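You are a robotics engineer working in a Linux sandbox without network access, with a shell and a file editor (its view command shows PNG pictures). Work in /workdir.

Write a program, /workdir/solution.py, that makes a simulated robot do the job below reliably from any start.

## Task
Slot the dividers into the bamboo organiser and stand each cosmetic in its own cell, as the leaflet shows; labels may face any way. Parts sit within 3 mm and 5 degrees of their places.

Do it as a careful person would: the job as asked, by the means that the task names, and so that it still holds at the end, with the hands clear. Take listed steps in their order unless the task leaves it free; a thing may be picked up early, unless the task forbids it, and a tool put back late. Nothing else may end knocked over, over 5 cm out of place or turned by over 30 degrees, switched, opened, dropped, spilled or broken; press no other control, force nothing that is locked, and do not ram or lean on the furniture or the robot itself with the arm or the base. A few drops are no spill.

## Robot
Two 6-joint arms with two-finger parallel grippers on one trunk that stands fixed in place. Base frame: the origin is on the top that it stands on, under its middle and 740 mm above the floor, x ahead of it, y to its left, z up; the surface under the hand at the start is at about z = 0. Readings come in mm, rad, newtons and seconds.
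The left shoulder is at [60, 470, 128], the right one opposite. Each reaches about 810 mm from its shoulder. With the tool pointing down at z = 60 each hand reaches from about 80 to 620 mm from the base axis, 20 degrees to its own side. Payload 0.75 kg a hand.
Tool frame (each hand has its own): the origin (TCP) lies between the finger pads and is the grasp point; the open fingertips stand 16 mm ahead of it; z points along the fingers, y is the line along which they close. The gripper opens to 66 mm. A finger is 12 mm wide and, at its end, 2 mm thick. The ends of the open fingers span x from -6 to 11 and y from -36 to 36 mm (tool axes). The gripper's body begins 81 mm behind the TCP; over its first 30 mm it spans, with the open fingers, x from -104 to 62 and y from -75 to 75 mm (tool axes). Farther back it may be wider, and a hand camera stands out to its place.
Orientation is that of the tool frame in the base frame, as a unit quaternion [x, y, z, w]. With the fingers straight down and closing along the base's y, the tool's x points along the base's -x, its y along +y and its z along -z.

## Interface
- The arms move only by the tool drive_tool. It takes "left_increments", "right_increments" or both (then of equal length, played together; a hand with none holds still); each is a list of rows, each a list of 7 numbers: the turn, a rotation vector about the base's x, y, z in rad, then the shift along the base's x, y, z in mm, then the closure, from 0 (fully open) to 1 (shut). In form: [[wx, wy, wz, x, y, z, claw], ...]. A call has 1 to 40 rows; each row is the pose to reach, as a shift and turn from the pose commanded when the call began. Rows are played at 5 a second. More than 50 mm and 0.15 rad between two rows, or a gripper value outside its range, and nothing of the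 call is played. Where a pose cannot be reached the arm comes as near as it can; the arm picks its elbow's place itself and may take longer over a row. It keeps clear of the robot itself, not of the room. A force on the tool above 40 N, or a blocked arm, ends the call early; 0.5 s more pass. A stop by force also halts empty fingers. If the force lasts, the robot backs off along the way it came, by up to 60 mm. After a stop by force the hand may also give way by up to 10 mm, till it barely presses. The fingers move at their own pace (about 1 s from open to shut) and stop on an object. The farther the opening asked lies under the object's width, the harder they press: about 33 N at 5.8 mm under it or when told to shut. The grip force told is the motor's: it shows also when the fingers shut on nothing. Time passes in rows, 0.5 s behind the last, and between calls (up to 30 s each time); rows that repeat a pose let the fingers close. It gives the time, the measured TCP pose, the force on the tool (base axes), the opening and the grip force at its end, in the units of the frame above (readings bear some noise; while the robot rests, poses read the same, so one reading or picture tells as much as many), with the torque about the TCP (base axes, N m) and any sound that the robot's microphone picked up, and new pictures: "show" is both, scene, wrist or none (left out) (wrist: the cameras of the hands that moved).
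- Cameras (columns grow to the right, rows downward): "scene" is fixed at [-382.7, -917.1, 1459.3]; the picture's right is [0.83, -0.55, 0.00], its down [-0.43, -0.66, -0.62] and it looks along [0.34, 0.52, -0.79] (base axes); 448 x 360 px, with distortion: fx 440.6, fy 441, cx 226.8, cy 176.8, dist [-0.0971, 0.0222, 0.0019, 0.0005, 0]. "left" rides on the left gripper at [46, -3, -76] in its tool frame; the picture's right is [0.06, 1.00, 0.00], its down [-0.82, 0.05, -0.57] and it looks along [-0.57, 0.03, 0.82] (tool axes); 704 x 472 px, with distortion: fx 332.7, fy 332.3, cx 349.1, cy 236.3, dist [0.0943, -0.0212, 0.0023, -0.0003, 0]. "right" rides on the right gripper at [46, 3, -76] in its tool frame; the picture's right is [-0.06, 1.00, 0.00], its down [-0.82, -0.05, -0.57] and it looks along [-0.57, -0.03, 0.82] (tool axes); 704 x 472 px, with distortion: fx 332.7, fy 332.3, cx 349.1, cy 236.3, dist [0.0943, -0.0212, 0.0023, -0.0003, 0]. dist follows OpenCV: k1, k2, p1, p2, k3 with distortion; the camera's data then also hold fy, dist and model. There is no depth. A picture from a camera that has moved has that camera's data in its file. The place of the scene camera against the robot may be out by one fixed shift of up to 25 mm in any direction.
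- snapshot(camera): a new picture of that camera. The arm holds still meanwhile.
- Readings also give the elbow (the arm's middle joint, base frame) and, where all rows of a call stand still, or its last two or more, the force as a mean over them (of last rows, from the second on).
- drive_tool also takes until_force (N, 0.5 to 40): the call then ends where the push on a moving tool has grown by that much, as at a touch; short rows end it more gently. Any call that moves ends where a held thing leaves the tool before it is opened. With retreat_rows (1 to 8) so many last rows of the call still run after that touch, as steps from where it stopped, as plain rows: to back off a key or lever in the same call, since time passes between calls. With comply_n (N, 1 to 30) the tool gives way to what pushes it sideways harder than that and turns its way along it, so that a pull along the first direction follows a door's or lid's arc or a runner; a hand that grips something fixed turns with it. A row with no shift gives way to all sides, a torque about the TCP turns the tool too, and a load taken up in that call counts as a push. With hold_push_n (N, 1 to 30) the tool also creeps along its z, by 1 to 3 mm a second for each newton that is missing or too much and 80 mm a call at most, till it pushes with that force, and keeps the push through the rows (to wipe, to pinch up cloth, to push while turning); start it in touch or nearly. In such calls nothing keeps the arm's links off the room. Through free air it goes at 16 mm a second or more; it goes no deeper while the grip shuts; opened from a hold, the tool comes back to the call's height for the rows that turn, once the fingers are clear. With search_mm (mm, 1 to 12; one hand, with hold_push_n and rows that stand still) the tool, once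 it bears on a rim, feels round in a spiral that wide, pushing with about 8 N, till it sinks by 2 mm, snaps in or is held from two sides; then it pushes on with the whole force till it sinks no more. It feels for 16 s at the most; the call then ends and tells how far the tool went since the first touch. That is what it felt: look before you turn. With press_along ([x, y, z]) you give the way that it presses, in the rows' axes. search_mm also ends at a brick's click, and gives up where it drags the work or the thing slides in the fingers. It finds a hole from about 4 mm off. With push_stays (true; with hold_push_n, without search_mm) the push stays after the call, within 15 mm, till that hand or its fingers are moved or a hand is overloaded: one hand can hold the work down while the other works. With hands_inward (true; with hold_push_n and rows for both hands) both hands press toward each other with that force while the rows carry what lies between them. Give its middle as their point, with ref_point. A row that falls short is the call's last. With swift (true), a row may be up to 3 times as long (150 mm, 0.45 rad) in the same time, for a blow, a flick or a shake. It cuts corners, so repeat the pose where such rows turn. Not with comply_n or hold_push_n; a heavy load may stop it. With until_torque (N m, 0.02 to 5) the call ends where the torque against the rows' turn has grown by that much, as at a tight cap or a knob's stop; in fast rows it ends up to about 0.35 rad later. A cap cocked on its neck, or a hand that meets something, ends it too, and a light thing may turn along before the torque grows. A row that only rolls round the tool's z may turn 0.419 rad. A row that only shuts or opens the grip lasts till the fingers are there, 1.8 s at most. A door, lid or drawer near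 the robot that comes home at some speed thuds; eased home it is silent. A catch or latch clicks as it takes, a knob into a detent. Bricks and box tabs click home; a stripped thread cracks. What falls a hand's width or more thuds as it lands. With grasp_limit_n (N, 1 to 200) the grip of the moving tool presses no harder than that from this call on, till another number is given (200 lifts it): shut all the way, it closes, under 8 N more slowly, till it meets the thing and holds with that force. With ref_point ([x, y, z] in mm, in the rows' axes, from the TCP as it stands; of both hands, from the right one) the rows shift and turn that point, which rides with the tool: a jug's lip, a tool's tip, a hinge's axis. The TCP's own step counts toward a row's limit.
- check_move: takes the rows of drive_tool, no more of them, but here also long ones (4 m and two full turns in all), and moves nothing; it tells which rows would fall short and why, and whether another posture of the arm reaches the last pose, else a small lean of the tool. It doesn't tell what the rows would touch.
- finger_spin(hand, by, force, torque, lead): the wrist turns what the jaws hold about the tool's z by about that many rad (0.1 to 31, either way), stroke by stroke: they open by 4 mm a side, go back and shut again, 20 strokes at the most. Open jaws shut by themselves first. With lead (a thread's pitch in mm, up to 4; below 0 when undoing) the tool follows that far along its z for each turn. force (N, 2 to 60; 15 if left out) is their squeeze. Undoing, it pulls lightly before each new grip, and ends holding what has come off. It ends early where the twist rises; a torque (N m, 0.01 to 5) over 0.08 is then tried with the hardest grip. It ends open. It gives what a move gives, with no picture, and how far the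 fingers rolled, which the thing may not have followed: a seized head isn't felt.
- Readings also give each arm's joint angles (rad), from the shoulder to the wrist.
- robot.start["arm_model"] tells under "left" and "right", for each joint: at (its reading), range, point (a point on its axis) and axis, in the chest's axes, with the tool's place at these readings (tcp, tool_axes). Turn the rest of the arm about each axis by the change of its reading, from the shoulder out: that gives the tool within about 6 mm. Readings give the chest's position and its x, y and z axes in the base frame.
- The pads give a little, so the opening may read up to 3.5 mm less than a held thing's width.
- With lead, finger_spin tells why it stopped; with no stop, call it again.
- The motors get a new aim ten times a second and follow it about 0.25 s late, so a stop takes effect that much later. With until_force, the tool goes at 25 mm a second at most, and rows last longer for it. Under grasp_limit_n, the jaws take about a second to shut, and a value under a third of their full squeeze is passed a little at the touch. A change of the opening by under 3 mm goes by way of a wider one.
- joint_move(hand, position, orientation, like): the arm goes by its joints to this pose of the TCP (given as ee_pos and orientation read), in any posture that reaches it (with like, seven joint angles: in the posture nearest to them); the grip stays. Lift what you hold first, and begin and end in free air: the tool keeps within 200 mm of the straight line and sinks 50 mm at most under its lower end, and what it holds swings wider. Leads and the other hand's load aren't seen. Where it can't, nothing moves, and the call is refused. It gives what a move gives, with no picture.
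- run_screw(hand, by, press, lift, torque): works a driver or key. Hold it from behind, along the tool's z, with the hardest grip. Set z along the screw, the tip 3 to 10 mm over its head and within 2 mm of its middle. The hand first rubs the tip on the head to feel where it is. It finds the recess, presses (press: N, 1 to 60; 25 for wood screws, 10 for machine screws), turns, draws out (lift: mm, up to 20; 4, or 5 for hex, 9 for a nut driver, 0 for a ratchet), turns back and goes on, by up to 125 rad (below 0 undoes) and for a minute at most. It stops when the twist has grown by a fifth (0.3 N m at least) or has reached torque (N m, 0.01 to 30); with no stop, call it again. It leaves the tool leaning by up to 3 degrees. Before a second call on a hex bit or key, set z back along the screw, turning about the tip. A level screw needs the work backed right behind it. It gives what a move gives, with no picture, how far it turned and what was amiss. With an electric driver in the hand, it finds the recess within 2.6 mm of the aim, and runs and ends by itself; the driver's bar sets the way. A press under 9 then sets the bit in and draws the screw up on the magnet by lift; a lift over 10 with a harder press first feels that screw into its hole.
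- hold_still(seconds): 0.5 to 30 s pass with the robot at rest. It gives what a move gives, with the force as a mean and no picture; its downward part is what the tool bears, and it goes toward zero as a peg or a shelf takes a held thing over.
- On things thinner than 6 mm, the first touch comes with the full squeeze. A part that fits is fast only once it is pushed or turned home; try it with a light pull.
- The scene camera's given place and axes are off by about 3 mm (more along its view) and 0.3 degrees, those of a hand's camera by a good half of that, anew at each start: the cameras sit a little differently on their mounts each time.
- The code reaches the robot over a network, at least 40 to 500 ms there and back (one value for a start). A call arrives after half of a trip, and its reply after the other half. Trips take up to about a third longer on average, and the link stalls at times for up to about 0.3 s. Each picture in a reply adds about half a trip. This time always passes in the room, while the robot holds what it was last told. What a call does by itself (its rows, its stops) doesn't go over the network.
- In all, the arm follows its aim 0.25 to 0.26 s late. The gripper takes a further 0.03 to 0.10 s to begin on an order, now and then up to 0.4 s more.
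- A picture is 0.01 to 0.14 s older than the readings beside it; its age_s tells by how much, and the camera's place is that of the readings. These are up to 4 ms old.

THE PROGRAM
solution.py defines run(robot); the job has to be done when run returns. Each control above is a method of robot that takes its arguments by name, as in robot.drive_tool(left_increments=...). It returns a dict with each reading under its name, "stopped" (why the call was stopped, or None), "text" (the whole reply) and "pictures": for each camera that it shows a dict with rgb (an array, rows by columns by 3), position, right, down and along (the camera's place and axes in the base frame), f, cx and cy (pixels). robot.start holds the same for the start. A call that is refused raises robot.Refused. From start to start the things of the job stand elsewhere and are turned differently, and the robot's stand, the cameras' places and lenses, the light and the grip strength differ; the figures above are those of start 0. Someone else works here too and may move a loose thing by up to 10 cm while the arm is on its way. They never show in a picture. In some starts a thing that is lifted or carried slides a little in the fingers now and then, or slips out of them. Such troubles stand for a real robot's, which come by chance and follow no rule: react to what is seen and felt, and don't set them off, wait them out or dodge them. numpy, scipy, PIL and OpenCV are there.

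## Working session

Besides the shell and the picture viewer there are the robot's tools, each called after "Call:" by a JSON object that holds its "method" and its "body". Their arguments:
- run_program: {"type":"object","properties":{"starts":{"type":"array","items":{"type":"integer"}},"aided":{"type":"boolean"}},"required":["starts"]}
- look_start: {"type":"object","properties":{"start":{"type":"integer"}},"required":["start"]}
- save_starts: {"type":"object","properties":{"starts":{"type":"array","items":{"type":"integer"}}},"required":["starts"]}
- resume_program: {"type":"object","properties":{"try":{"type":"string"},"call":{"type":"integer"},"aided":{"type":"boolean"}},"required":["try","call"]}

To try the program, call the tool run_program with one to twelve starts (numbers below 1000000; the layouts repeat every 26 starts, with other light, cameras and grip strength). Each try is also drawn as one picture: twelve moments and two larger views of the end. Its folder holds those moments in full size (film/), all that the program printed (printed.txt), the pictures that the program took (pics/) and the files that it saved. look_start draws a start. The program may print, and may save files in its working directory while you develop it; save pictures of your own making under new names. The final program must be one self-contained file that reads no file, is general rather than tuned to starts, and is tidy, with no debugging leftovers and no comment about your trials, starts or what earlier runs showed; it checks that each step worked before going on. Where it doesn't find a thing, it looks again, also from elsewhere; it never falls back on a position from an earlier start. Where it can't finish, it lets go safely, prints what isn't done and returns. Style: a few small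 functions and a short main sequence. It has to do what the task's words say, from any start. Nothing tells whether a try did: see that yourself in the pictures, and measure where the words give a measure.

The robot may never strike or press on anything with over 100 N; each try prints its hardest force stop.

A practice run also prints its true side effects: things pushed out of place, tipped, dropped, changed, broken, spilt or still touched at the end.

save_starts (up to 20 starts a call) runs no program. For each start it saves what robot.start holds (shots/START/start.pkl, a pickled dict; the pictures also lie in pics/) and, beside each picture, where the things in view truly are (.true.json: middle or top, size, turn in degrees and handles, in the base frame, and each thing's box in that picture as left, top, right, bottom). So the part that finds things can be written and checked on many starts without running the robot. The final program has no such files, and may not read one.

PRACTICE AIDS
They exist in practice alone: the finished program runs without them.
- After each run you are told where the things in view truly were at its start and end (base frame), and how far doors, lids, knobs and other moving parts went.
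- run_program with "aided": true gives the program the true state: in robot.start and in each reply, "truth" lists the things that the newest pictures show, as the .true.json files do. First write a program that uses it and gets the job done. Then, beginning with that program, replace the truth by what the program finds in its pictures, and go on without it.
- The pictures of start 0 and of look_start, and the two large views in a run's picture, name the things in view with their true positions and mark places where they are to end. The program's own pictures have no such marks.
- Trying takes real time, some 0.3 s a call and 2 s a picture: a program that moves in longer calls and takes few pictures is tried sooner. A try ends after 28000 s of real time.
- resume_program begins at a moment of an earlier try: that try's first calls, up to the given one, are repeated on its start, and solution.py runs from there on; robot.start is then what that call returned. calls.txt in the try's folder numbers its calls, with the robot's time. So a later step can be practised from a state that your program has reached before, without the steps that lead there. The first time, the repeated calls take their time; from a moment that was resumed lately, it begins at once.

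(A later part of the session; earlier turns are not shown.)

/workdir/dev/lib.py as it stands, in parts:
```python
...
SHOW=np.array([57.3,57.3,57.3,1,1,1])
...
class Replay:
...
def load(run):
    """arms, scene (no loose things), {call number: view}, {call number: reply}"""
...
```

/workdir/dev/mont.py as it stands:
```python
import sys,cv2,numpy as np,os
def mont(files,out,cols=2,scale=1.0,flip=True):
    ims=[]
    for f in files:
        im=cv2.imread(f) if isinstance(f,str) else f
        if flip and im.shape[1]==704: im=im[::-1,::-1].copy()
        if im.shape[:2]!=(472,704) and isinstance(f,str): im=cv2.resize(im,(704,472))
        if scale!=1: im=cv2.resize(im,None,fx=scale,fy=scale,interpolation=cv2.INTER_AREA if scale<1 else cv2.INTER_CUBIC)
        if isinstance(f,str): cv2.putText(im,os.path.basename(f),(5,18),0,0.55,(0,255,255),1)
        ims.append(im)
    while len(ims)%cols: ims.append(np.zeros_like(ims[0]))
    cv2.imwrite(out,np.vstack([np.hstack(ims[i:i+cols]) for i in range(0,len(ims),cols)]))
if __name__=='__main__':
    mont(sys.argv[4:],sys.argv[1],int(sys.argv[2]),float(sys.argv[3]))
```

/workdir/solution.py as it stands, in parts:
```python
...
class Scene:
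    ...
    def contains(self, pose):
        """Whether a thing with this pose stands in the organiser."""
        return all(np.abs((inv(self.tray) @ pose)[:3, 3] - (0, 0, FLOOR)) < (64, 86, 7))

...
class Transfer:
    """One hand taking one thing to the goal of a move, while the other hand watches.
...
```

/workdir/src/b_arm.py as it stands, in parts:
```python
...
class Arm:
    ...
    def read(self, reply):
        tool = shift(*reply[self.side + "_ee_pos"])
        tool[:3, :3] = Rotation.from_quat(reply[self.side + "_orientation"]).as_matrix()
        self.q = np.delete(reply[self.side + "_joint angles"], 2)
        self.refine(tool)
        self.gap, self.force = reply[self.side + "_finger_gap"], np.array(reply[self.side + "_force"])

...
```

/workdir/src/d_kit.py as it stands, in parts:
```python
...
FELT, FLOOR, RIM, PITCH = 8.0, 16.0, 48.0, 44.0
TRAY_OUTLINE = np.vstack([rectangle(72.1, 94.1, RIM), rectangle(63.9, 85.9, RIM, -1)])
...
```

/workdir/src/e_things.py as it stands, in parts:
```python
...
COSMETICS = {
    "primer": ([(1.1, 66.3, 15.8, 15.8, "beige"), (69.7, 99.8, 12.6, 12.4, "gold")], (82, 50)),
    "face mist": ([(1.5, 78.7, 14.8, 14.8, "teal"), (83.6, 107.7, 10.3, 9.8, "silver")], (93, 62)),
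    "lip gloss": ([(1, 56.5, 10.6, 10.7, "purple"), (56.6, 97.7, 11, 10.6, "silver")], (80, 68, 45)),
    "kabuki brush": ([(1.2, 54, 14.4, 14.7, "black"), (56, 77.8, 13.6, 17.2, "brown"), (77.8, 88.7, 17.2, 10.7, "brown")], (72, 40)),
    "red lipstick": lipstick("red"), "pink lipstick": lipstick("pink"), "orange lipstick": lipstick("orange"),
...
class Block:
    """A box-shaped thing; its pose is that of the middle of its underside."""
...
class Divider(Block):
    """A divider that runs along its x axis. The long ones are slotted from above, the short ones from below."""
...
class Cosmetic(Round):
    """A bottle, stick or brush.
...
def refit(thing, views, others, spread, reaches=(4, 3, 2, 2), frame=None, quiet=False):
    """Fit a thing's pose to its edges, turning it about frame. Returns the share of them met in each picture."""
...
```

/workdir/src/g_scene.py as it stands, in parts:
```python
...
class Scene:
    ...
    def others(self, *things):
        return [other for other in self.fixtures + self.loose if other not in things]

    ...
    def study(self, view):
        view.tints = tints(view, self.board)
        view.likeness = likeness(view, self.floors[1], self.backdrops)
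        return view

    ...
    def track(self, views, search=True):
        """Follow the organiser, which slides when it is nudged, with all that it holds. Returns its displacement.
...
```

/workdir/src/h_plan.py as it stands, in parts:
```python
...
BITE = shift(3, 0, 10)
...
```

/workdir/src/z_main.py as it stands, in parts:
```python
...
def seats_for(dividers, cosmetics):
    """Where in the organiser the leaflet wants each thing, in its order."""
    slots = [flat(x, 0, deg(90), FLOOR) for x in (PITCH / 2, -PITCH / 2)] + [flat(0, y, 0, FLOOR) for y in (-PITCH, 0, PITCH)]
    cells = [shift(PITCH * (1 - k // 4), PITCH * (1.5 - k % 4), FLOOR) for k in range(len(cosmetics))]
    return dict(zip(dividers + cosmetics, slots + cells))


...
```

```bash
cd /workdir; for s in 3 14; do grep "in hand\|settled\|PLACED\|MOVE" runs/017_start$s/notes.txt | awk '/MOVE primer/{f=1} f' | cut -c1-130; done
```

```text
[175] MOVE primer left 42.35 [466.42 118.82   8.  ] [388.89 137.56  16.  ] [0. 0. 0.]
[185] in hand primer [0.73 0.67] 0.70 [ 0.45  0.02  0.   -0.04 -0.1  -0.12] 25.10
[190] settled [-0.05  0.01 -0.09 -0.32 -0.66  1.39] [-1.3  0.7 -2. ]
[194] PLACED primer True [-0.    0.    0.   -0.34 -0.24 -0.  ]
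[194] MOVE face mist right 36.24 [ 224.74 -311.52   -0.  ] [389.27  93.7   16.  ] [ 0. 30. 30.]
[206] in hand face mist [0.65 0.67] 0.63 [-0.1  -0.24  0.07  0.15  0.2  -0.06] 20.00
[213] settled [-0.13  0.06 -0.07 -0.12 -0.6   1.05] [-2.7 -4.7 -3.8]
[217] PLACED face mist True [ 0.   -0.   -0.    0.18 -1.52 -0.  ]
[217] MOVE lip gloss right 38.36 [ 400.04 -244.65    8.  ] [389.76  49.87  16.  ] [ 0. 20. 20.]
[227] in hand lip gloss [0.73 0.62] 0.60 [-0.37  1.05  0.16  0.68  0.37 -0.3 ] 21.10
[233] settled [ 0.08  0.11  0.09 -0.73  0.11  3.11] [-5.4 -8.  -2.3]
[237] PLACED lip gloss True [ 0.    0.   -0.    0.3   1.82  0.  ]
[237] MOVE kabuki brush right 40.65 [ 482.44 -310.42    0.  ] [389.47   5.34  16.  ] [ 0. 10. 10.]
[248] in hand kabuki brush [0.66 0.4 ] 0.50 [ 0.12 -0.3   0.02  1.12 -0.02 -1.15] 32.30
[254] settled [ 0.06  0.04  0.12 -0.34  0.61  1.09] [1.8 3.1 0.6]
[258] PLACED kabuki brush True [ 0.    0.    0.   -0.54  0.97  0.  ]
[258] MOVE red lipstick right 31.62 [ 120.31 -216.8    -0.  ] [345.48 137.03  16.  ] [ 0. 40. 40.]
[271] in hand red lipstick [0.69 0.78] 0.70 [-0.23  1.03  0.18 -0.42  0.31  0.01] 20.90
[277] settled [0.02 0.13 0.03 0.63 0.13 3.3 ] [ -3.8 -11.   -2.7]
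[281] PLACED red lipstick True [ 0.   -0.   -0.    1.78 -0.16  0.  ]
[281] MOVE pink lipstick right 33.72 [ 415.72 -311.05    0.  ] [346.11  93.42  16.  ] [ 0. 30. 30.]
[291] in hand pink lipstick [0.67 0.8 ] 0.62 [-0.06 -0.6  -0.03  1.12  0.04 -0.39] 21.00
[296] settled [ 0.1  -0.1   0.04  0.17  0.25  3.08] [-1.4 -0.7 -0.2]
[300] PLACED pink lipstick True [-0.    0.   -0.   -0.1   0.78  0.  ]
[300] MOVE orange lipstick right 36.54 [ 402.88 -183.63    8.  ] [346.04  49.05  16.  ] [ 0. 20. 20.]
[310] in hand orange lipstick [0.65 0.54] 0.51 [-0.02  0.11  0.01  0.3  -0.23 -0.78] 21.10
[315] settled [ 0.37 -0.04  0.07 -0.28  0.71  2.24] [4.5 8.3 1.3]
[319] PLACED orange lipstick True [ 0.    0.    0.   -0.79  1.13  0.  ]
[319] MOVE blush stick right 32.55 [432.45 -93.27   8.  ] [346.03   5.98  16.  ] [ 0. 20. 20.]
[330] in hand blush stick [0.61 0.9 ] 0.70 [-0.05  1.93 -0.01  0.9  -0.23  0.28] 27.60
[334] settled [-0.13 -0.03  0.02  0.08  0.08  2.92] [-0.5 -3.  -0.8]
[338] PLACED blush stick True [ 0.   -0.   -0.   -2.37 -0.2   0.  ]
[338] MOVE blue nail varnish right 35.29 [ 270.87 -190.17    8.  ] [301.44 137.04  16.  ] [ 0. 30. 30.]
[353] in hand blue nail varnish [0.7  0.82] 0.71 [ 0.17 -0.59  0.1   0.15 -0.15 -0.26] 16.10
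[358] settled [-0.25  0.03  0.05  0.12  0.19  0.75] [ 2.5  5.3 -0.4]
[362] PLACED blue nail varnish True [ 0.    0.   -0.    0.36  1.26  0.  ]
[362] MOVE green nail varnish right 37.54 [ 127.75 -155.49   -0.  ] [301.98  93.    16.  ] [ 0. 20. 20.]
[373] in hand green nail varnish [0.74 0.76] 0.72 [ 0.13 -0.37  0.05  0.57  0.09  0.25] 16.20
[377] settled [ 0.1   0.09 -0.16 -0.06  0.05  1.62] [-2.6 -8.3 -1.9]
[381] PLACED green nail varnish True [-0.   -0.    0.   -1.36 -0.07  0.  ]
[381] MOVE yellow nail varnish right 38.19 [496.18 -26.11   8.  ] [302.19  48.87  16.  ] [ 0. 20. 20.]
[395] in hand yellow nail varnish [0.79 0.67] 0.71 [-0.06 -0.37 -0.02  0.09 -0.07 -0.66] 16.10
[401] settled [-0.11  0.1   0.13 -0.02  0.21  2.83] [ 0.9  1.9 -0.4]
[405] PLACED yellow nail varnish True [ 0.   -0.    0.   -0.23 -0.31 -0.  ]
[169] MOVE primer left 33.02 [ 101.45 -204.05   -0.  ] [381.79 143.83  16.  ] [ 0. 40. 40.]
[184] in hand primer [0.83 0.72] 0.78 [-0.08  0.13 -0.07 -0.38  0.02  1.69] 24.80
[189] settled [ 0.    0.24 -0.08 -0.06  0.58  3.74] [-1.6  2.1 -0.8]
[193] PLACED primer True [-0.   -0.    0.    0.41  1.05 -0.  ]
[193] MOVE face mist right 33.33 [216.7   -0.45  14.99] [ 121.92 -138.08   14.8 ] [89.81 18.22 10.  ]
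[205] in hand face mist [0.75 0.63] 0.69 [-0.01  0.8   0.04 -0.16 -0.16 -0.03] 28.60
[207] settled [ 0.03  0.09  0.11 -0.33 -0.46  1.06] [-1.5 -0.9 -0.3]
[211] PLACED face mist True [-0.07  0.07 -0.14 -0.81  0.42  0.5 ]
[211] MOVE face mist left 24.48 [ 122.1  -139.33   15.3 ] [382.57  99.74  16.  ] [90.09 30.09 60.  ]
[226] in hand face mist [0.59 0.7 ] 0.61 [-0.12 -0.37 -0.22 -0.6  -0.44  1.82] 19.60
[232] settled [ 0.1  -0.14  0.05 -0.35 -0.18  2.05] [ 0.7 -1.2 -1. ]
[236] PLACED face mist True [-0.    0.   -0.   -1.46  1.06  0.  ]
[236] MOVE lip gloss right 38.36 [ 395.43 -242.2     8.  ] [382.08  54.99  16.  ] [ 0. 20. 20.]
[249] in hand lip gloss [0.71 0.69] 0.69 [-0.15  0.48  0.06 -1.25  0.07  0.09] 20.90
[261] settled [-0.06 -0.18  0.1   0.43 -0.36  3.47] [-3.8 -5.8 -1.1]
[265] PLACED lip gloss True [-0.   -0.   -0.    0.36 -0.27  0.  ]
[265] MOVE kabuki brush right 40.65 [198.48  67.32   0.  ] [382.63  11.86  16.  ] [ 0. 10. 10.]
[279] in hand kabuki brush [0.67 0.37] 0.52 [-0.11 -0.1  -0.02 -0.2  -0.14 -1.1 ] 31.70
[289] settled [ 0.15 -0.2   0.12  0.49  0.6   1.22] [4.6 7.7 1.2]
[293] PLACED kabuki brush True [0.   0.   0.   1.97 0.76 0.  ]
[293] MOVE red lipstick left 37.50 [ 85.15 -56.11  -0.  ] [337.49 142.93  16.  ] [ 0. 20. 20.]
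[307] in hand red lipstick [0.86] 0.72 [ 0.    0.15  0.   -0.11 -0.04  0.05] 20.90
[310] settled [ 0.09 -0.13  0.17  0.77  0.04  1.6 ] [ 1.4 -3.8 -0.7]
[314] PLACED red lipstick True [ 0.   -0.    0.   -0.88  0.57  0.  ]
[314] MOVE pink lipstick left 34.89 [116.38  28.94   0.  ] [338.25  99.15  16.  ] [ 0. 10. 10.]
[328] in hand pink lipstick [0.74 0.85] 0.75 [ 0.21 -0.32  0.03  1.97 -0.35  0.5 ] 20.90
[335] settled [ 0.04 -0.16  0.04 -0.61  0.41  2.79] [-0.9  1.1 -0.6]
[339] PLACED pink lipstick True [-0.   -0.   -0.   -2.07  0.17  0.  ]
[339] MOVE orange lipstick right 36.62 [ 236.61 -265.46    8.  ] [338.6   55.28  16.  ] [ 0. 20. 20.]
[353] in hand orange lipstick [0.64 0.59] 0.55 [ 0.27 -0.43 -0.08 -0.31 -0.27  0.62] 20.90
[364] settled [ 0.02 -0.22 -0.23  1.16 -0.25  3.19] [-4.2 -7.1 -2.7]
[368] PLACED orange lipstick True [ 0.   -0.    0.   -0.44 -1.    0.  ]
[368] MOVE blush stick right 31.84 [398.04 -84.81   8.  ] [338.76  11.48  16.  ] [ 0. 10. 10.]
[377] in hand blush stick [0.69 0.85] 0.75 [-0.02 -0.31 -0.01 -0.15 -0.35 -0.87] 27.20
[381] settled [0.03 0.06 0.24 0.47 0.54 1.01] [ 1.5  3.2 -0.2]
[385] PLACED blush stick True [-0.    0.   -0.    0.37  0.34  0.  ]
[385] MOVE blue nail varnish right 34.90 [ 341.16 -315.55   -0.  ] [293.49 143.11  16.  ] [ 0. 30. 30.]
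[397] in hand blue nail varnish [0.67 0.79] 0.73 [ 0.11 -0.89  0.07 -0.07  0.05 -0.33] 16.00
[405] settled [ 0.26 -0.12 -0.18  0.08 -0.44  1.29] [-1.5 -2.1 -2.9]
[409] PLACED blue nail varnish True [ 0.    0.    0.   -0.29  0.05  0.  ]
[409] MOVE green nail varnish left 37.52 [118.26 177.42   0.  ] [294.1   98.07  16.  ] [ 0. 10. 10.]
[421] in hand green nail varnish [0.79 0.7 ] 0.70 [-0.29 -0.04 -0.05  1.79 -0.01  0.23] 15.80
[430] settled [-0.05 -0.01 -0.06  0.32 -0.4   2.59] [ 1.5 -2.8  0.7]
[434] PLACED green nail varnish True [-0.    0.    0.   -1.64  0.29  0.  ]
[434] MOVE yellow nail varnish right 37.20 [ 228.7  -164.36    8.  ] [294.57  54.87  16.  ] [ 0. 20. 20.]
[446] in hand yellow nail varnish [0.72 0.6 ] 0.66 [-0.1  -0.68 -0.04 -1.49  0.03  3.25] 15.70
[451] settled [ 0.11  0.04 -0.    0.22  0.42  0.63] [3.  9.2 0.2]
[455] PLACED yellow nail varnish True [-0.    0.   -0.    1.09  0.36  0.  ]
```

```bash
cd /workdir; grep "refit rim" runs/017_start0/notes.txt | cut -c1-120 | head -12; cat dev/x5.py | head -30; cat dev/pics.py; cat dev/lib.py; sed -n 50,60p runs/017_start0/calls.txt | cut -c1-200
```

```text
[49] refit rim [ 0.   -0.    0.03 -0.15  0.45  0.5 ] [0.   0.   0.1  0.24 0.28 0.28] [0.82]
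[49] refit rim [-0.   -0.   -0.07 -0.26 -0.54 -0.21] [0.   0.   0.15 0.06 0.48 0.1 ] [0.85]
[57] refit rim [-0.   -0.    0.22  0.2   0.67  0.45] [0.   0.   0.1  0.25 0.27 0.28] [0.85]
[57] refit rim [ 0.    0.   -0.02 -0.85  0.18 -0.29] [0.   0.   0.17 0.05 0.58 0.07] [0.68]
[60] refit rim [-0.   -0.    0.19  0.83  0.32  0.42] [0.   0.   0.1  0.25 0.28 0.29] [0.8]
[60] refit rim [ 0.   -0.   -0.04 -0.79 -0.24 -0.09] [0.   0.   0.14 0.06 0.63 0.09] [0.85]
[69] refit rim [-0.   -0.    0.24  0.42  0.82  0.47] [0.   0.   0.1  0.25 0.28 0.29] [0.82]
[69] refit rim [ 0.    0.   -0.08 -0.64 -0.37 -0.26] [0.   0.   0.16 0.05 0.48 0.07] [0.69]
[72] refit rim [-0.   -0.    0.3   0.41  0.95  0.44] [0.   0.   0.1  0.25 0.28 0.28] [0.81]
[72] refit rim [-0.    0.   -0.03 -0.57 -0.41 -0.17] [0.   0.   0.15 0.07 0.66 0.1 ] [0.91]
[79] refit rim [-0.   -0.    0.4   0.11  1.03  0.64] [0.   0.   0.1  0.25 0.26 0.27] [0.89]
[79] refit rim [-0.    0.    0.07 -0.32  0.02 -0.19] [0.   0.   0.21 0.07 0.66 0.08] [0.89]
from lib import *
from mont import mont
d=log(sys.argv[1]); x,y,w,h,s=map(int,sys.argv[2].split(',')); ims=[]
for k in map(int,sys.argv[4:]):
    im=list(unpack(d['calls'][k-1][2])['pictures'].values())[0]['rgb'][::-1,::-1,::-1]
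    im=cv2.resize(np.uint8(255*(im[y:y+h,x:x+w]/255)**.7),None,fx=s,fy=s,interpolation=cv2.INTER_CUBIC); cv2.putText(im,str(k),(5,25),0,.8,(0,255,255),2); ims.append(im)
mont(ims,'/workdir/v/p.png',int(sys.argv[3]),1,False)
"""pics.py RUN cols scale call-numbers...: montage of the snapshots at/before those call numbers"""
from lib import *
from mont import mont
d=log(sys.argv[1]); ims=[]
for k in map(int,sys.argv[4:]):
    while not d['calls'][k-1][2]['pictures']: k-=1
    for p in unpack(d['calls'][k-1][2])['pictures'].values():
        im=np.uint8(255*(p['rgb'][::-1,::-1,::-1]/255)**.7).copy(); cv2.putText(im,str(k),(5,25),0,.8,(0,255,255),2); ims.append(im)
mont(ims,'/workdir/v/p.png',int(sys.argv[2]),float(sys.argv[3]),False)
import glob,sys,pickle,json,os
sys.path.insert(0,'/workdir/dev')
for _f in sorted(glob.glob('/workdir/src/[a-y]_*.py')): exec(compile(open(_f).read(),_f,'exec'))
np.set_printoptions(precision=2,suppress=True,linewidth=200)
class Fake:
    def __init__(s,start): s.start=start
def shot(n): return pickle.load(open(f'/workdir/shots/{n}/start.pkl','rb'))
def unpack(r):
    r=dict(r); r['pictures']={k:{**p,'rgb':cv2.imdecode(p['rgb'],1)} for k,p in r['pictures'].items()}; return r
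def log(run):
    return pickle.load(open(f'/workdir/runs/{run}/log.pkl','rb'))
SHOW=np.array([57.3,57.3,57.3,1,1,1])
def note(*w,skip=False):
    if os.environ.get('V') and not skip: print(*[np.round(x,2) if isinstance(x,(float,np.ndarray)) else x for x in w])
class End(Exception): pass
class Replay:
    class Refused(Exception): pass
    def __init__(s,run):
        d=log(run); s.start=unpack(d['start']); s.calls=d['calls']; s.n=0
    def __getattr__(s,name):
        def call(**k):
            if s.n>=len(s.calls): raise End
            nm,a,r=s.calls[s.n]; s.n+=1
            assert nm==name,(s.n,nm,name)
            return unpack(r)
        return call
RUNS=['008_start0','008_start17']+['009_start%d'%n for n in (1,2,4,6,10,11,14,15,19,20,21,23)]
def survey_views(run,allv=False):
    d=log(run); F=Fake(unpack(d['start'])); arms=[Arm(F,s) for s in('left','right')]; views=[]
    for nm,a,r in d['calls']:
        if nm=='snapshot':
            A=arms[a['camera']=='right']; F.snapshot=lambda camera,r=r:unpack(r); views.append(A.look())
        else:
            for A in arms: A.read(r)
    if run.startswith('008') and not allv: views=views[:7]+views[13:22]
    return arms,views
def truth(n):
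    out={}
    for m in (n%26,n%26+26):
      for f in glob.glob(f'/workdir/shots/{m}/pics/*.true.json'):
        if m!=n%26 and n<26: continue
        for t in json.load(open(f))['things']:
            if 'divider' in t['name']: out.setdefault('dividers',set()).add(tuple(t['centre']))
            else: out[t['name']]=t
    return out
def calibrated(run,allv=False):
    arms,views=survey_views(run,allv); tray,board,A=pickle.load(open('/workdir/dev/calib.pkl','rb'))[run]
    for a,e in zip(arms,A): a.error=e
    for v in views: v.align()
    return arms,views,tray,board
NAMES=['primer bottle','face mist','lip gloss','kabuki brush','red lipstick','pink lipstick','orange lipstick','blush stick','blue nail varnish','green nail varnish','yellow nail varnish']
def true_tray(n):
    d=min(truth(n)['dividers']); return flat(295+50*round((d[0]+92-295)/50),d[1]-245,0) if len(truth(n)['dividers'])<5 and (d[0]-203)%50==0 or len(truth(n)['dividers'])==5 else None
def rectified(v,O,U,W,ur,wr,S,grid=10,gam=.7):
    u=np.arange(ur[0],ur[1],1/S); w=np.arange(wr[1],wr[0],-1/S); P=np.array(O)+u[None,:,None]*np.array(U)+w[:,None,None]*np.array(W)
    im=cv2.remap(np.uint8(255*(v.rgb[:,:,::-1]/255)**gam),v.project(P.reshape(-1,3)).reshape(len(w),len(u),2).astype(np.float32),None,cv2.INTER_CUBIC); ov=im.copy()
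    if grid:
      for a in range(int(np.ceil(ur[0]/grid))*grid,ur[1],grid):
        x=int(round((a-ur[0])*S)); cv2.line(ov,(x,0),(x,im.shape[0]),(0,255,255))
      for a in range(int(np.ceil(wr[0]/grid))*grid,wr[1],grid):
        y=int(round((wr[1]-a)*S)); cv2.line(ov,(0,y),(im.shape[1],y),(0,255,255)); cv2.putText(im,str(a),(0,y+3),0,.33,(0,255,0))
    return cv2.addWeighted(im,.8,ov,.2,0)
def load(run):
    """arms, scene (no loose things), {call number: view}, {call number: reply}"""
    d=log(run); F=Fake(unpack(d['start'])); arms=[Arm(F,s) for s in('left','right')]; V={}
    for n,(nm,a,r) in enumerate(d['calls'],1):
        if nm=='snapshot':
            A=arms[a['camera']=='right']; F.snapshot=lambda camera,r=r:unpack(r); V[n]=A.look()
        else:
            for A in arms:
                if A.side+'_increments' in a: A.read(r)
    first=list(V.values())[:16]; f=f'/workdir/runs/{run}/calib.pkl'; g=globals(); real=g['calibrate']
    if not os.path.exists(f): pickle.dump((*real(arms,first),[a.error for a in arms]),open(f,'wb'))
    tray,board,E=pickle.load(open(f,'rb'))
    for a,e in zip(arms,E): a.error=e
    for v in V.values(): v.align()
    g['calibrate']=lambda a,v:(tray,board); S=Scene(arms,first); g['calibrate']=real
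    return arms,S,V,{n:c[2] for n,c in enumerate(d['calls'],1)}
def drawn(v,things,others=(),box=None,s=1):
    im=cv2.resize(np.uint8(255*(v.rgb[:,:,::-1]/255)**.7),None,fx=s,fy=s,interpolation=cv2.INTER_CUBIC)
    for t in things:
        m=t.outline((inv(v.camera)@t.pose)[None])[0][:,0]; m=m[in_sight(v,carry(v.camera,m),[t,*others])]
        for p in (v.pixels(m)+.5)*s-.5: cv2.circle(im,tuple(np.int32(np.round(p))),1,(0,255,0),-1)
    im=im[::-1,::-1]
    return im.copy() if box is None else im[int(box[1]*s):int(box[3]*s),int(box[0]*s):int(box[2]*s)].copy()
50 119.3 s drive_tool
51 120.7 s drive_tool
52 122.1 s drive_tool
53 124.1 s drive_tool
54 125.9 s drive_tool
55 130.3 s drive_tool
56 130.4 s snapshot
57 130.6 s snapshot
58 133.3 s drive_tool
59 133.4 s snapshot
60 133.6 s snapshot
```

```bash
cd /workdir/dev; export OMP_NUM_THREADS=1 OPENBLAS_NUM_THREADS=1; python x5.py 017_start0 190,120,320,220,2 2 56 57 78 79
```

```text
(no output)
```

View /workdir/v/p.png

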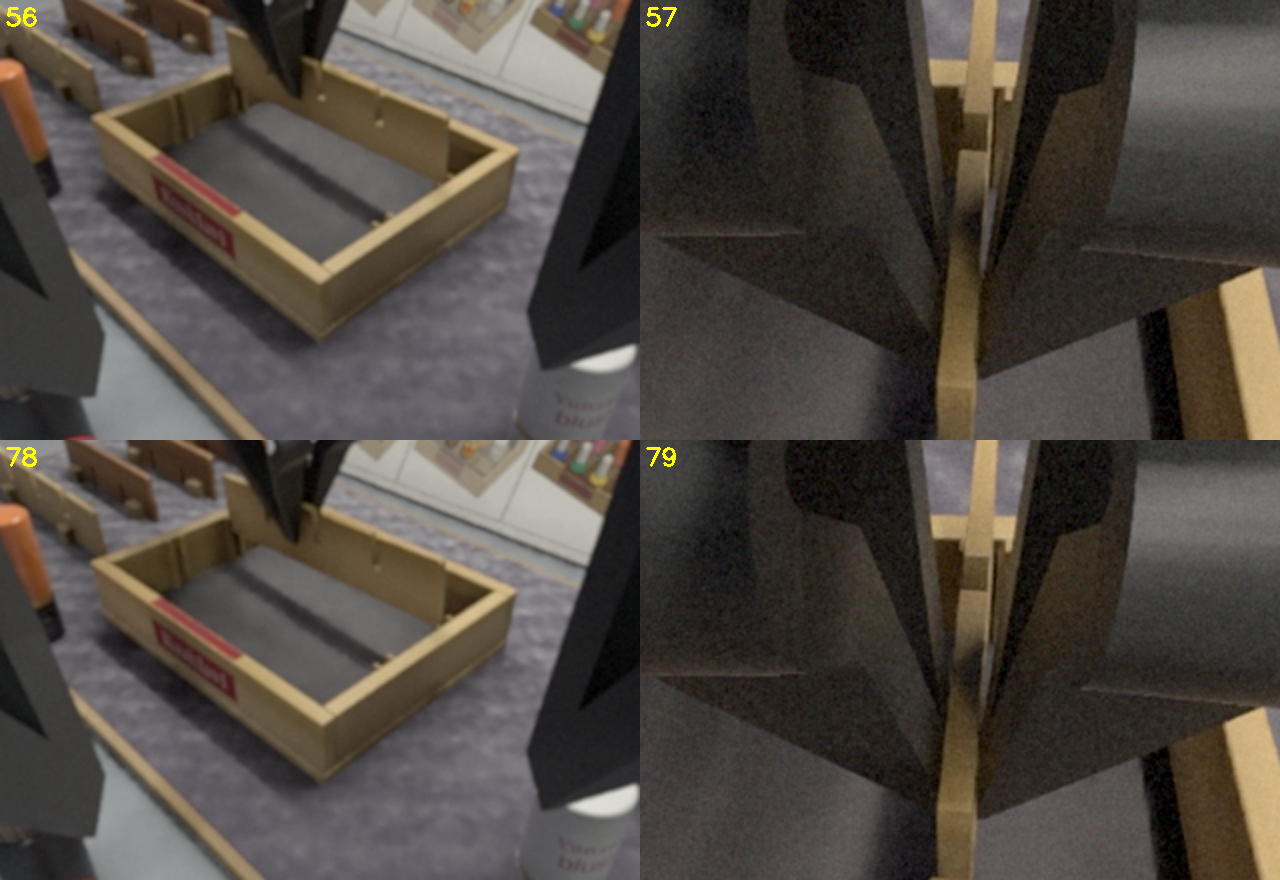

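```bash
cd /workdir/dev; cat > ends.py <<'E'
"""True end positions as reported: five dividers, eleven cosmetics."""
import numpy as np
ENDS={
'017_start5':"318 -30 274 -30 295 -74 296 -30 296 14 340 34 339 -7 339 -51 340 -96 295 35 295 -9 296 -51 295 -96 253 37 251 -10 251 -52",
'017_start17':"367 18 323 18 346 -26 346 18 346 62 390 85 389 41 390 -4 390 -46 346 87 345 40 345 -3 346 -47 301 85 301 42 302 -4",
'017_start2':"366 18 323 18 345 -26 345 18 345 62 387 86 387 40 390 -3 388 -47 344 86 346 42 344 -3 345 -47 301 85 301 40 300 -3",
'017_start14':"365 72 321 73 343 29 343 72 344 116 387 139 386 95 387 51 389 8 342 139 340 95 342 50 343 7 298 139 297 95 300 51",
'017_start3':"366 70 322 70 344 25 343 70 344 114 388 135 388 90 388 49 387 4 345 135 344 93 343 49 341 3 300 137 298 92 299 48",
}
def true_offsets(run,yaw=None):
    a=np.array(ENDS[run].split(),float).reshape(-1,2); d,c=a[:5],a[5:]
    centre=d.mean(0)
    if yaw is None:
        nom=np.round((d-centre)/22)*22; e=d-centre-nom
        yaw=(nom[:,0]*e[:,1]-nom[:,1]*e[:,0]).sum()/(nom**2).sum()
    R=np.array([[np.cos(yaw),-np.sin(yaw)],[np.sin(yaw),np.cos(yaw)]])
    cells=np.array([(44*(1-k//4),44*(1.5-k%4)) for k in range(11)])
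    return (c-centre)@R-cells,centre,yaw
E
cat > p1.py <<'E'
from lib import *
from ends import *
exec(open('/workdir/src/z_main.py').read())
def lock(S,v,spread):
    rim=Block("rim",S.tray.copy(),(0,0,2*RIM),TRAY_OUTLINE)
    sh=refit(rim,[v],S.others(),spread,(6,4,3,2,2)).mean()
    return sh,rim.pose
for run in ENDS:
    arms,S,V,R=load(run); views=[S.study(v) for v in list(V.values())[-16:]]
    dividers=[Divider(k,None) for k in ['long']*2+['short']*3]; cos=[Cosmetic(n) for n in COSMETICS]
    seats=seats_for(dividers,cos)
    for t,s in seats.items(): t.pose=S.tray@s
    S.loose=list(seats); S.track(views); S.track(views)
    yaw=np.arctan2(S.tray[1,0],S.tray[0,0]); T,centre,ty=true_offsets(run,yaw)
    print(run,'yaw',np.degrees(yaw).round(2),np.degrees(true_offsets(run)[2]).round(2),S.tray[:2,3],centre)
    def measure(views,word):
        for t in cos: t.pose=S.tray@seats[t]
        for t in cos: refit(t,views,S.others(t),(0,0,0,2.5,2.5,0),(6,4,3,2,2))
        E=np.array([(inv(S.tray@seats[t])@t.pose)[:2,3] for t in cos])
        D=[]
        for t in dividers:
            t.pose=S.tray@seats[t]; refit(t,views,S.others(t),(0,0,0,0,2,0),(3,2,2),frame=t.pose); D.append((inv(S.tray)@t.pose)[:2,3]-seats[t][:2,3]); t.pose=S.tray@seats[t]
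        print('  ',word,len(views),'true-est mean',(T-E).mean(0),'sd',(T-E).std(0),'dividers',np.array(D).sum(1))
    measure(views,'joint ')
    cams=[v.camera for v in views]
    for word,sp in (('xyz',(0,0,.01,1.5,1.5,1.5)),('6dof',(.005,.005,.01,1.5,1.5,1.5))):
        good=[]
        for v,c in zip(views,cams):
            v.camera=c; sh,p=lock(S,v,sp)
            if sh>.7: v.camera=S.tray@inv(p)@v.camera; good.append(v)
        measure(good,word)
E
export OMP_NUM_THREADS=1 OPENBLAS_NUM_THREADS=1; time python p1.py
```

```text
017_start5 yaw 0.15 -0.52 [296.06 -28.89] [295.8 -30. ]
   joint  16 true-est mean [-0.43 -0.12] sd [0.43 0.42] dividers [ 0.22  0.26 -0.16 -0.33 -0.5 ]
   xyz 15 true-est mean [-0.37 -0.11] sd [0.43 0.41] dividers [ 0.18  0.17 -0.13 -0.23 -0.48]
   6dof 15 true-est mean [-0.38 -0.11] sd [0.43 0.41] dividers [ 0.19  0.18 -0.12 -0.23 -0.5 ]
017_start17 yaw -0.2 0.0 [343.18  19.1 ] [345.6  18. ]
   joint  16 true-est mean [-0.61  1.22] sd [0.52 0.26] dividers [ 0.32  0.33 -0.83 -1.07 -1.17]
   xyz 15 true-est mean [-0.59  1.2 ] sd [0.53 0.28] dividers [ 0.23  0.22 -0.78 -1.11 -1.31]
   6dof 15 true-est mean [-0.61  1.2 ] sd [0.54 0.28] dividers [ 0.23  0.23 -0.79 -1.14 -1.32]
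017_start2 yaw -0.34 0.0 [350.08  15.64] [344.8  18. ]
   joint  16 true-est mean [-0.75  1.02] sd [0.44 0.36] dividers [ 0.31  0.62 -0.82 -1.21 -1.25]
   xyz 15 true-est mean [-0.7   1.02] sd [0.41 0.36] dividers [ 0.3   0.5  -0.66 -1.23 -1.25]
   6dof 15 true-est mean [-0.72  1.05] sd [0.42 0.36] dividers [ 0.3   0.5  -0.66 -1.25 -1.28]
017_start14 yaw 0.47 -0.78 [338.38  77.2 ] [343.2  72.4]
   joint  16 true-est mean [-0.45  0.12] sd [0.42 0.41] dividers [ 0.31  0.44  0.32 -0.28 -0.29]
   xyz 14 true-est mean [-0.4   0.25] sd [0.42 0.41] dividers [ 0.35  0.41  0.08 -0.44 -0.44]
   6dof 14 true-est mean [-0.42  0.24] sd [0.41 0.41] dividers [ 0.35  0.41  0.09 -0.43 -0.44]
017_start3 yaw 0.23 0.0 [345.28  71.55] [343.8  69.8]
   joint  16 true-est mean [-0.19 -0.39] sd [0.34 0.43] dividers [-0.   -0.    1.22  0.48  0.67]
   xyz 14 true-est mean [-0.17 -0.36] sd [0.35 0.43] dividers [-0.02  0.04  1.21  0.49  0.64]
   6dof 14 true-est mean [-0.17 -0.36] sd [0.36 0.43] dividers [-0.05  0.03  1.22  0.51  0.64]
real	1m2.575s
user	0m58.379s
sys	0m2.808s
```

```bash
cd /workdir/dev; cat > p2.py <<'E'
"""replay a run with its own solution.py and keep the state at each cosmetic's inspection and release"""
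import sys,pickle,copy as C
run=sys.argv[1]
from lib import Replay,End
src=open(f'/workdir/runs/{run}/solution.py').read().split('# ---------------------------------------------------------------- development log')[0]
exec(compile(src,'sol','exec')); SHOW=np.ones(6)
def note(*a,**k): pass
OUT=[]
_ins,_rel,_look=Transfer.inspect,Transfer.release,Transfer.look
def inspect(s):
    s.rec=dict(name=s.thing.name,held0=s.held.copy(),tool=s.arm.tool,tray0=s.scene.tray.copy(),n=ROB.n,seat=s.seat,side=s.arm.side,others=[(t.name,t.pose.copy()) for t in s.scene.loose if t is not s.thing])
    _ins(s); s.rec.update(held1=s.held.copy(),tray1=s.scene.tray.copy())
def release(s):
    s.rec.update(tool2=s.arm.tool,n2=ROB.n); _rel(s); s.rec.update(final=s.thing.pose.copy(),tray2=s.scene.tray.copy())
    if isinstance(s.thing,Cosmetic) and s.scene.contains(s.goal): OUT.append(s.rec)
Transfer.inspect,Transfer.release=inspect,release
ROB=Replay(run)
try: globals()['run'](ROB)
except End: pass
pickle.dump(OUT,open(f'/workdir/runs/{sys.argv[1]}/places.pkl','wb')); print(len(OUT))
E
export OMP_NUM_THREADS=1 OPENBLAS_NUM_THREADS=1; time (for s in 5 17 2 14 3; do echo 017_start$s; done | xargs -P2 -n1 python p2.py)
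```

```text
Traceback (most recent call last):
  File "/workdir/dev/p2.py", line 17, in <module>
    ROB=Replay(run)
  File "/workdir/dev/lib.py", line 19, in __init__
    d=log(run); s.start=unpack(d['start']); s.calls=d['calls']; s.n=0
  File "/workdir/dev/lib.py", line 11, in log
    return pickle.load(open(f'/workdir/runs/{run}/log.pkl','rb'))
                       ~~~~^^^^^^^^^^^^^^^^^^^^^^^^^^^^^^^^^^^^^
FileNotFoundError: [Errno 2] No such file or directory: '/workdir/runs/<function run at 0x7f0279ce1760>/log.pkl'
Traceback (most recent call last):
  File "/workdir/dev/p2.py", line 17, in <module>
    ROB=Replay(run)
  File "/workdir/dev/lib.py", line 19, in __init__
    d=log(run); s.start=unpack(d['start']); s.calls=d['calls']; s.n=0
  File "/workdir/dev/lib.py", line 11, in log
    return pickle.load(open(f'/workdir/runs/{run}/log.pkl','rb'))
                       ~~~~^^^^^^^^^^^^^^^^^^^^^^^^^^^^^^^^^^^^^
FileNotFoundError: [Errno 2] No such file or directory: '/workdir/runs/<function run at 0x7f0230bd1760>/log.pkl'
Traceback (most recent call last):
  File "/workdir/dev/p2.py", line 17, in <module>
    ROB=Replay(run)
  File "/workdir/dev/lib.py", line 19, in __init__
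    d=log(run); s.start=unpack(d['start']); s.calls=d['calls']; s.n=0
  File "/workdir/dev/lib.py", line 11, in log
    return pickle.load(open(f'/workdir/runs/{run}/log.pkl','rb'))
                       ~~~~^^^^^^^^^^^^^^^^^^^^^^^^^^^^^^^^^^^^^
FileNotFoundError: [Errno 2] No such file or directory: '/workdir/runs/<function run at 0x7ff16b391760>/log.pkl'
Traceback (most recent call last):
  File "/workdir/dev/p2.py", line 17, in <module>
    ROB=Replay(run)
  File "/workdir/dev/lib.py", line 19, in __init__
    d=log(run); s.start=unpack(d['start']); s.calls=d['calls']; s.n=0
  File "/workdir/dev/lib.py", line 11, in log
    return pickle.load(open(f'/workdir/runs/{run}/log.pkl','rb'))
                       ~~~~^^^^^^^^^^^^^^^^^^^^^^^^^^^^^^^^^^^^^
FileNotFoundError: [Errno 2] No such file or directory: '/workdir/runs/<function run at 0x7f736de55760>/log.pkl'
Traceback (most recent call last):
  File "/workdir/dev/p2.py", line 17, in <module>
    ROB=Replay(run)
  File "/workdir/dev/lib.py", line 19, in __init__
    d=log(run); s.start=unpack(d['start']); s.calls=d['calls']; s.n=0
  File "/workdir/dev/lib.py", line 11, in log
    return pickle.load(open(f'/workdir/runs/{run}/log.pkl','rb'))
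                       ~~~~^^^^^^^^^^^^^^^^^^^^^^^^^^^^^^^^^^^^^
FileNotFoundError: [Errno 2] No such file or directory: '/workdir/runs/<function run at 0x7f3fcfc99760>/log.pkl'

real	0m1.061s
user	0m1.540s
sys	0m0.178s
```

```bash
cd /workdir/dev; sed -i 's/ROB=Replay(run)/ROB=Replay(sys.argv[1])/' p2.py
export OMP_NUM_THREADS=1 OPENBLAS_NUM_THREADS=1; time (for s in 5 17 2 14 3; do echo 017_start$s; done | xargs -P2 -n1 python p2.py 2>&1 | tail -8)
cat > p3.py <<'E'
from lib import *
from ends import *
rows=[]
def tray_fit(S,v,pose,spread):
    rim=Block("rim",pose.copy(),(0,0,2*RIM),TRAY_OUTLINE); sh=refit(rim,[v],S.others(),spread,(6,4,3,2,2)).mean(); return rim.pose
for run in ENDS:
    arms,S,V,R=load(run)
    for r in pickle.load(open(f'/workdir/runs/{run}/places.pkl','rb')):
        mv=r['tray1']@inv(S.tray)
        for t in S.fixtures:
            if t.name=='organiser': t.pose=mv@t.pose
        S.tray=r['tray1']; S.loose=[]
        for nm,p in r['others']:
            t=Divider(nm.split()[0],p) if 'divider' in nm else Cosmetic(nm); t.pose=p; S.loose.append(t)
        side,own=V[r['n']+1],V[r['n']+2]; assert own.arm.side==r['side']
        final=(inv(r['tray2'])@r['final'])[:2,3]
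        def err(held,tray): return final-(inv(tray)@r['tool2']@held)[:2,3]
        out=[err(r['held0'],r['tray1']),err(r['held1'],r['tray1'])]
        c0=side.camera; thing=Cosmetic(r['name']); bite=r['tool']@BITE
        for sp,vs in (((0,0,.01,1.5,1.5,1.5),[side,own]),((.005,.005,.01,1.5,1.5,1.5),[side,own]),((.005,.005,.01,1.5,1.5,1.5),[side]),((.005,.005,.01,1.5,1.5,1.5),[own])):
            side.camera=c0; side.camera=S.tray@inv(tray_fit(S,side,S.tray,sp))@c0
            thing.pose=r['tool']@r['held1']; refit(thing,vs,S.others(),(0.005,0.06,0.005,2,0.3,2),(6,4,3,2,2),bite)
            out.append(err(inv(r['tool'])@thing.pose,S.tray))
        ax=(inv(S.tray)@r['tool2'])[:2,1]; ax=ax/norm(ax); B=np.array([[ax[1],-ax[0]],ax])
        rows.append(np.array(out)@B.T)
        print(run[4:],r['name'][:8].ljust(8),r['side'][0],rows[-1].ravel().round(1),'tray',(inv(r['tray1'])@r['tray2'])[:2,3]@B.T)
rows=np.array(rows); print('rms (across, closing)'); print(np.sqrt((rows**2).mean(0))); print(rows.mean(0))
E
time python p3.py
```

```text
Trouble: the primer is not where it was
11
11
11
11
11
start5 primer   r [ 0.8 -0.5  0.6 -0.4 -0.1 -0.8 -0.1 -0.8 -0.3 -0.6  0.2 -0.9] tray [-0.1  -0.08]
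start5 face mis r [ 0.6 -1.5 -0.9 -0.8 -1.  -1.1 -1.  -1.1 -0.9 -0.7  2.1 -0.8] tray [-0.14 -0.  ]
start5 lip glos r [0.4 1.3 0.8 1.9 1.1 1.6 1.1 1.5 1.3 1.8 1.5 1.5] tray [-0.29  0.03]
start5 kabuki b r [ 1.2  0.2  0.5  0.1 -0.7  0.6 -0.7  0.6 -1.   0.3  0.7  0.2] tray [-0.01 -0.29]
start5 red lips r [ 0.4  0.2  0.4  0.5 -0.3  0.7 -0.3  0.7 -0.9  0.5  0.6  0.5] tray [-0.18 -0.12]
start5 pink lip r [ 0.5  0.8  0.6  0.6  0.1  0.3  0.1  0.3 -0.6  0.6  0.2  0.3] tray [-0.3  -0.07]
start5 orange l r [-0.1 -0.7 -0.4  0.1  2.2  0.  -1.1  0.3 -0.1  0.1  2.1  0. ] tray [-0.22 -0.11]
start5 blush st r [ 0.2  0.7  0.1  0.5  0.3  0.5  0.3  0.5  0.1  0.5 -0.   0.6] tray [0.42 0.06]
start5 blue nai r [-0.2  0.8  0.4  0.8  0.5  0.4  0.5  0.4  0.7  0.7  0.8  0.4] tray [-0.12 -0.06]
start5 green na r [-0.2 -0.2 -0.4  0.  -0.1 -0.2 -0.  -0.3 -0.1 -0.1 -0.1 -0.2] tray [-0.07 -0.13]
start5 yellow n r [ 0.7 -0.   0.8 -0.   1.2 -0.4  1.1 -0.3  0.5  0.1  1.  -0.6] tray [-0.02  0.05]
start17 primer   r [ 0.8  2.2  0.6  1.8  2.   1.7  2.   1.7  1.3  1.7 -0.2  1.8] tray [0.16 0.2 ]
start17 face mis l [-0.3  1.4 -1.1 -0.1  0.   0.2  0.   0.2  0.5 -0.2  0.2  0.3] tray [ 0.16 -0.05]
start17 lip glos r [-0.8  0.5  0.3 -0.1  0.2 -0.8  0.2 -0.8  0.2 -0.4  0.4 -0.9] tray [ 0.29 -0.27]
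start17 kabuki b r [ 0.2 -0.2  0.8  0.1  0.6  0.6  0.6  0.6 -0.   0.2  1.   0.1] tray [-0.16 -0.01]
start17 red lips l [ 0.6 -1.7 -0.5 -1.3 -0.6 -0.4 -0.6 -0.4 -1.  -1.2 -0.7 -0.3] tray [-0.31  0.24]
start17 pink lip r [0.3 0.6 0.3 0.6 1.7 0.6 1.8 0.6 1.2 0.7 3.4 0.6] tray [-0.33  0.04]
start17 orange l r [-0.4 -0.9 -0.7 -1.2 -0.8 -1.2 -0.8 -1.2 -1.1 -1.2 -0.3 -1.1] tray [-0.16 -0.08]
start17 blush st r [-0.6 -0.5  0.1 -0.5 -0.3 -0.1 -0.3 -0.1  0.4 -0.4 -0.3 -0.2] tray [-0.01  0.15]
start17 blue nai l [ 0.  -0.8  0.1 -0.7  0.2 -0.4  0.2 -0.4 -0.7 -0.7  0.7 -0.8] tray [-0.01  0.13]
start17 green na r [ 6.2  0.3 -0.1  0.7 -0.   1.1 -0.   1.1 -0.6  0.8  0.2  0.6] tray [-0.25 -0.01]
start17 yellow n r [-0.6  1.  -0.1  0.9 -0.3  0.5 -0.3  0.5 -0.4  0.9 -0.5  0.4] tray [-0.12 -0.22]
start2 primer   r [-0.2  0.9 -0.5  1.3 -0.6  1.5 -0.7  1.5 -0.8  1.5  0.4  1.2] tray [ 0.21 -0.04]
start2 face mis l [-0.9 -1.  -0.6 -1.6  0.2 -0.2  0.2 -0.2  0.6 -1.6 -0.2 -0.3] tray [0.   0.06]
start2 lip glos r [ 0.3  0.3  0.   0.5  0.1 -0.2  0.1 -0.2  0.9  0.3 -0.2  0.2] tray [-0.12 -0.01]
start2 kabuki b r [-0.5  0.6 -0.2  0.5 -0.5  0.8 -0.5  0.8 -0.9  0.5  0.1  0.5] tray [-0.04 -0.18]
start2 red lips l [ 1.  -1.5  0.1 -1.  -0.8  0.2 -0.8  0.2 -1.1 -1.  -0.8  0.1] tray [-0.02 -0.27]
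start2 pink lip r [ 0.8 -0.2 -0.8 -0.3  1.2 -0.4  1.3 -0.4  0.2 -0.3 -1.7 -0.6] tray [-0.27 -0.07]
start2 orange l r [ 1.4 -0.   1.  -0.1  1.1 -0.2  1.1 -0.2  1.2 -0.1  1.7 -0.1] tray [0.03 0.01]
start2 blush st r [ 0.3  0.3 -1.   0.2 -0.6 -0.2 -0.6 -0.2 -0.7  0.1 -1.  -0.1] tray [0.27 0.01]
start2 blue nai r [ 0.5  0.8  0.1  1.   0.2  0.6  0.4  0.7 -0.4  1.2  1.2  0.4] tray [ 0.14 -0.26]
start2 green na r [-0.  -0.6  0.4 -0.3  0.8  0.2  0.8  0.2 -0.6 -0.4  0.7  0.2] tray [ 0.   -0.01]
start2 yellow n r [-0.6 -0.4 -0.  -0.3  0.   0.8 -0.   0.8  1.2 -0.1 -0.2  0.9] tray [-0.15 -0.07]
start14 primer   l [-0.3  0.3  0.6  0.2  0.2 -0.6  0.2 -0.6  1.9 -0.1  0.  -0.2] tray [ 0.25 -0.01]
start14 face mis l [-0.4 -1.7  0.3 -1.6 -1.9 -0.5 -1.9 -0.5 -3.8 -1.4 -2.6 -0.5] tray [0.93 0.45]
start14 lip glos r [ 0.6  0.4  0.1  0.1  0.3 -0.1  0.3 -0.1  0.5 -0.   0.4 -0.1] tray [-0.15 -0.42]
start14 kabuki b r [ 0.4  1.5 -0.1  1.5  0.   1.5  0.   1.5 -0.1  1.4  1.   1.1] tray [0.1  0.13]
start14 red lips l [1.6 0.3 1.7 0.3 0.3 0.8 0.3 0.8 0.5 0.4 1.8 1.1] tray [-0.1   0.01]
start14 pink lip l [-0.5 -1.4  1.2 -0.9  0.3 -0.6  0.3 -0.6 -0.1 -0.5  0.4 -0.7] tray [ 0.02 -0.04]
start14 orange l r [-0.7  0.  -1.7  0.6 -1.   0.8 -1.1  0.8 -1.3  0.6 -0.6  0.8] tray [-0.02 -0.17]
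start14 blush st r [ 0.1 -0.4 -0.2 -0.1  0.3  0.2  0.3  0.2  0.4 -0.   0.4  0.2] tray [-0.13 -0.08]
start14 blue nai r [ 1.  -0.7 -0.1 -0.6  0.3 -0.9  0.3 -1.   0.9 -0.4  0.5 -1.1] tray [0.56 0.25]
start14 green na l [-0.9 -1.6  0.9 -1.9  0.2 -1.2  0.3 -1.2 -2.  -1.7  0.  -1.2] tray [ 0.02 -0.1 ]
start14 yellow n r [ 0.3  0.8 -0.6  0.7 -0.6  0.8 -0.6  0.8 -0.6  0.8  0.3  0.7] tray [ 0.23 -0.05]
start3 primer   l [-0.  -0.3 -0.   0.4  0.2  0.7  0.2  0.7  0.6  0.4  0.1  0.6] tray [-0.53 -0.47]
start3 face mis r [-0.4 -0.3 -0.6 -0.7 -1.  -0.4 -1.  -0.4 -0.7 -0.7 -0.5 -0.3] tray [ 0.17 -0.03]
start3 lip glos r [-0.3  0.4  1.9 -0.6  1.2 -1.3  1.2 -1.3  1.9 -0.8  1.2 -1.3] tray [-0.47 -0.27]
start3 kabuki b r [-0.9 -0.4 -0.4 -0.2 -0.7  0.2 -0.7  0.2 -0.8  0.   1.  -0.1] tray [0.17 0.03]
start3 red lips r [ 0.2 -0.2  0.8 -0.8  0.8 -0.6  0.8 -0.6  1.2 -0.8 -0.2 -0.8] tray [ 0.23 -0.09]
start3 pink lip r [-0.2 -0.5 -0.  -0.6 -0.2 -0.6 -0.1 -0.6 -0.3 -0.7  0.2 -0.4] tray [-0.01  0.02]
start3 orange l r [-0.7  0.4 -0.1  0.7 -0.4  0.7 -0.4  0.7 -0.1  0.7  2.9  0.1] tray [0.11 0.29]
start3 blush st r [-0.4 -1.2  2.3 -1.   2.8 -0.5  2.8 -0.5 -0.1 -1.   2.8 -0.5] tray [ 0.07 -0.01]
start3 blue nai r [-0.3 -0.9 -0.9 -0.6 -1.1 -0.2 -1.1 -0.2  0.3 -0.4 -1.1 -0.3] tray [0.02 0.08]
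start3 green na r [ 0.7 -0.9  1.  -0.8  1.2 -0.5  1.3 -0.5  0.9 -0.6  1.4 -0.6] tray [-0.33  0.29]
start3 yellow n r [1.  0.2 0.5 0.2 0.6 0.6 0.6 0.5 0.7 0.3 0.6 0.4] tray [-0.35 -0.34]
rms (across, closing)
[[1.04 0.86]
 [0.76 0.82]
 [0.89 0.74]
 [0.86 0.74]
 [0.99 0.79]
 [1.15 0.69]]
[[ 0.21 -0.07]
 [ 0.14 -0.04]
 [ 0.17  0.08]
 [ 0.11  0.09]
 [-0.04 -0.02]
 [ 0.42  0.01]]
real	3m9.893s
user	5m27.517s
sys	0m3.061s

real	0m13.237s
user	0m12.286s
sys	0m0.940s
```

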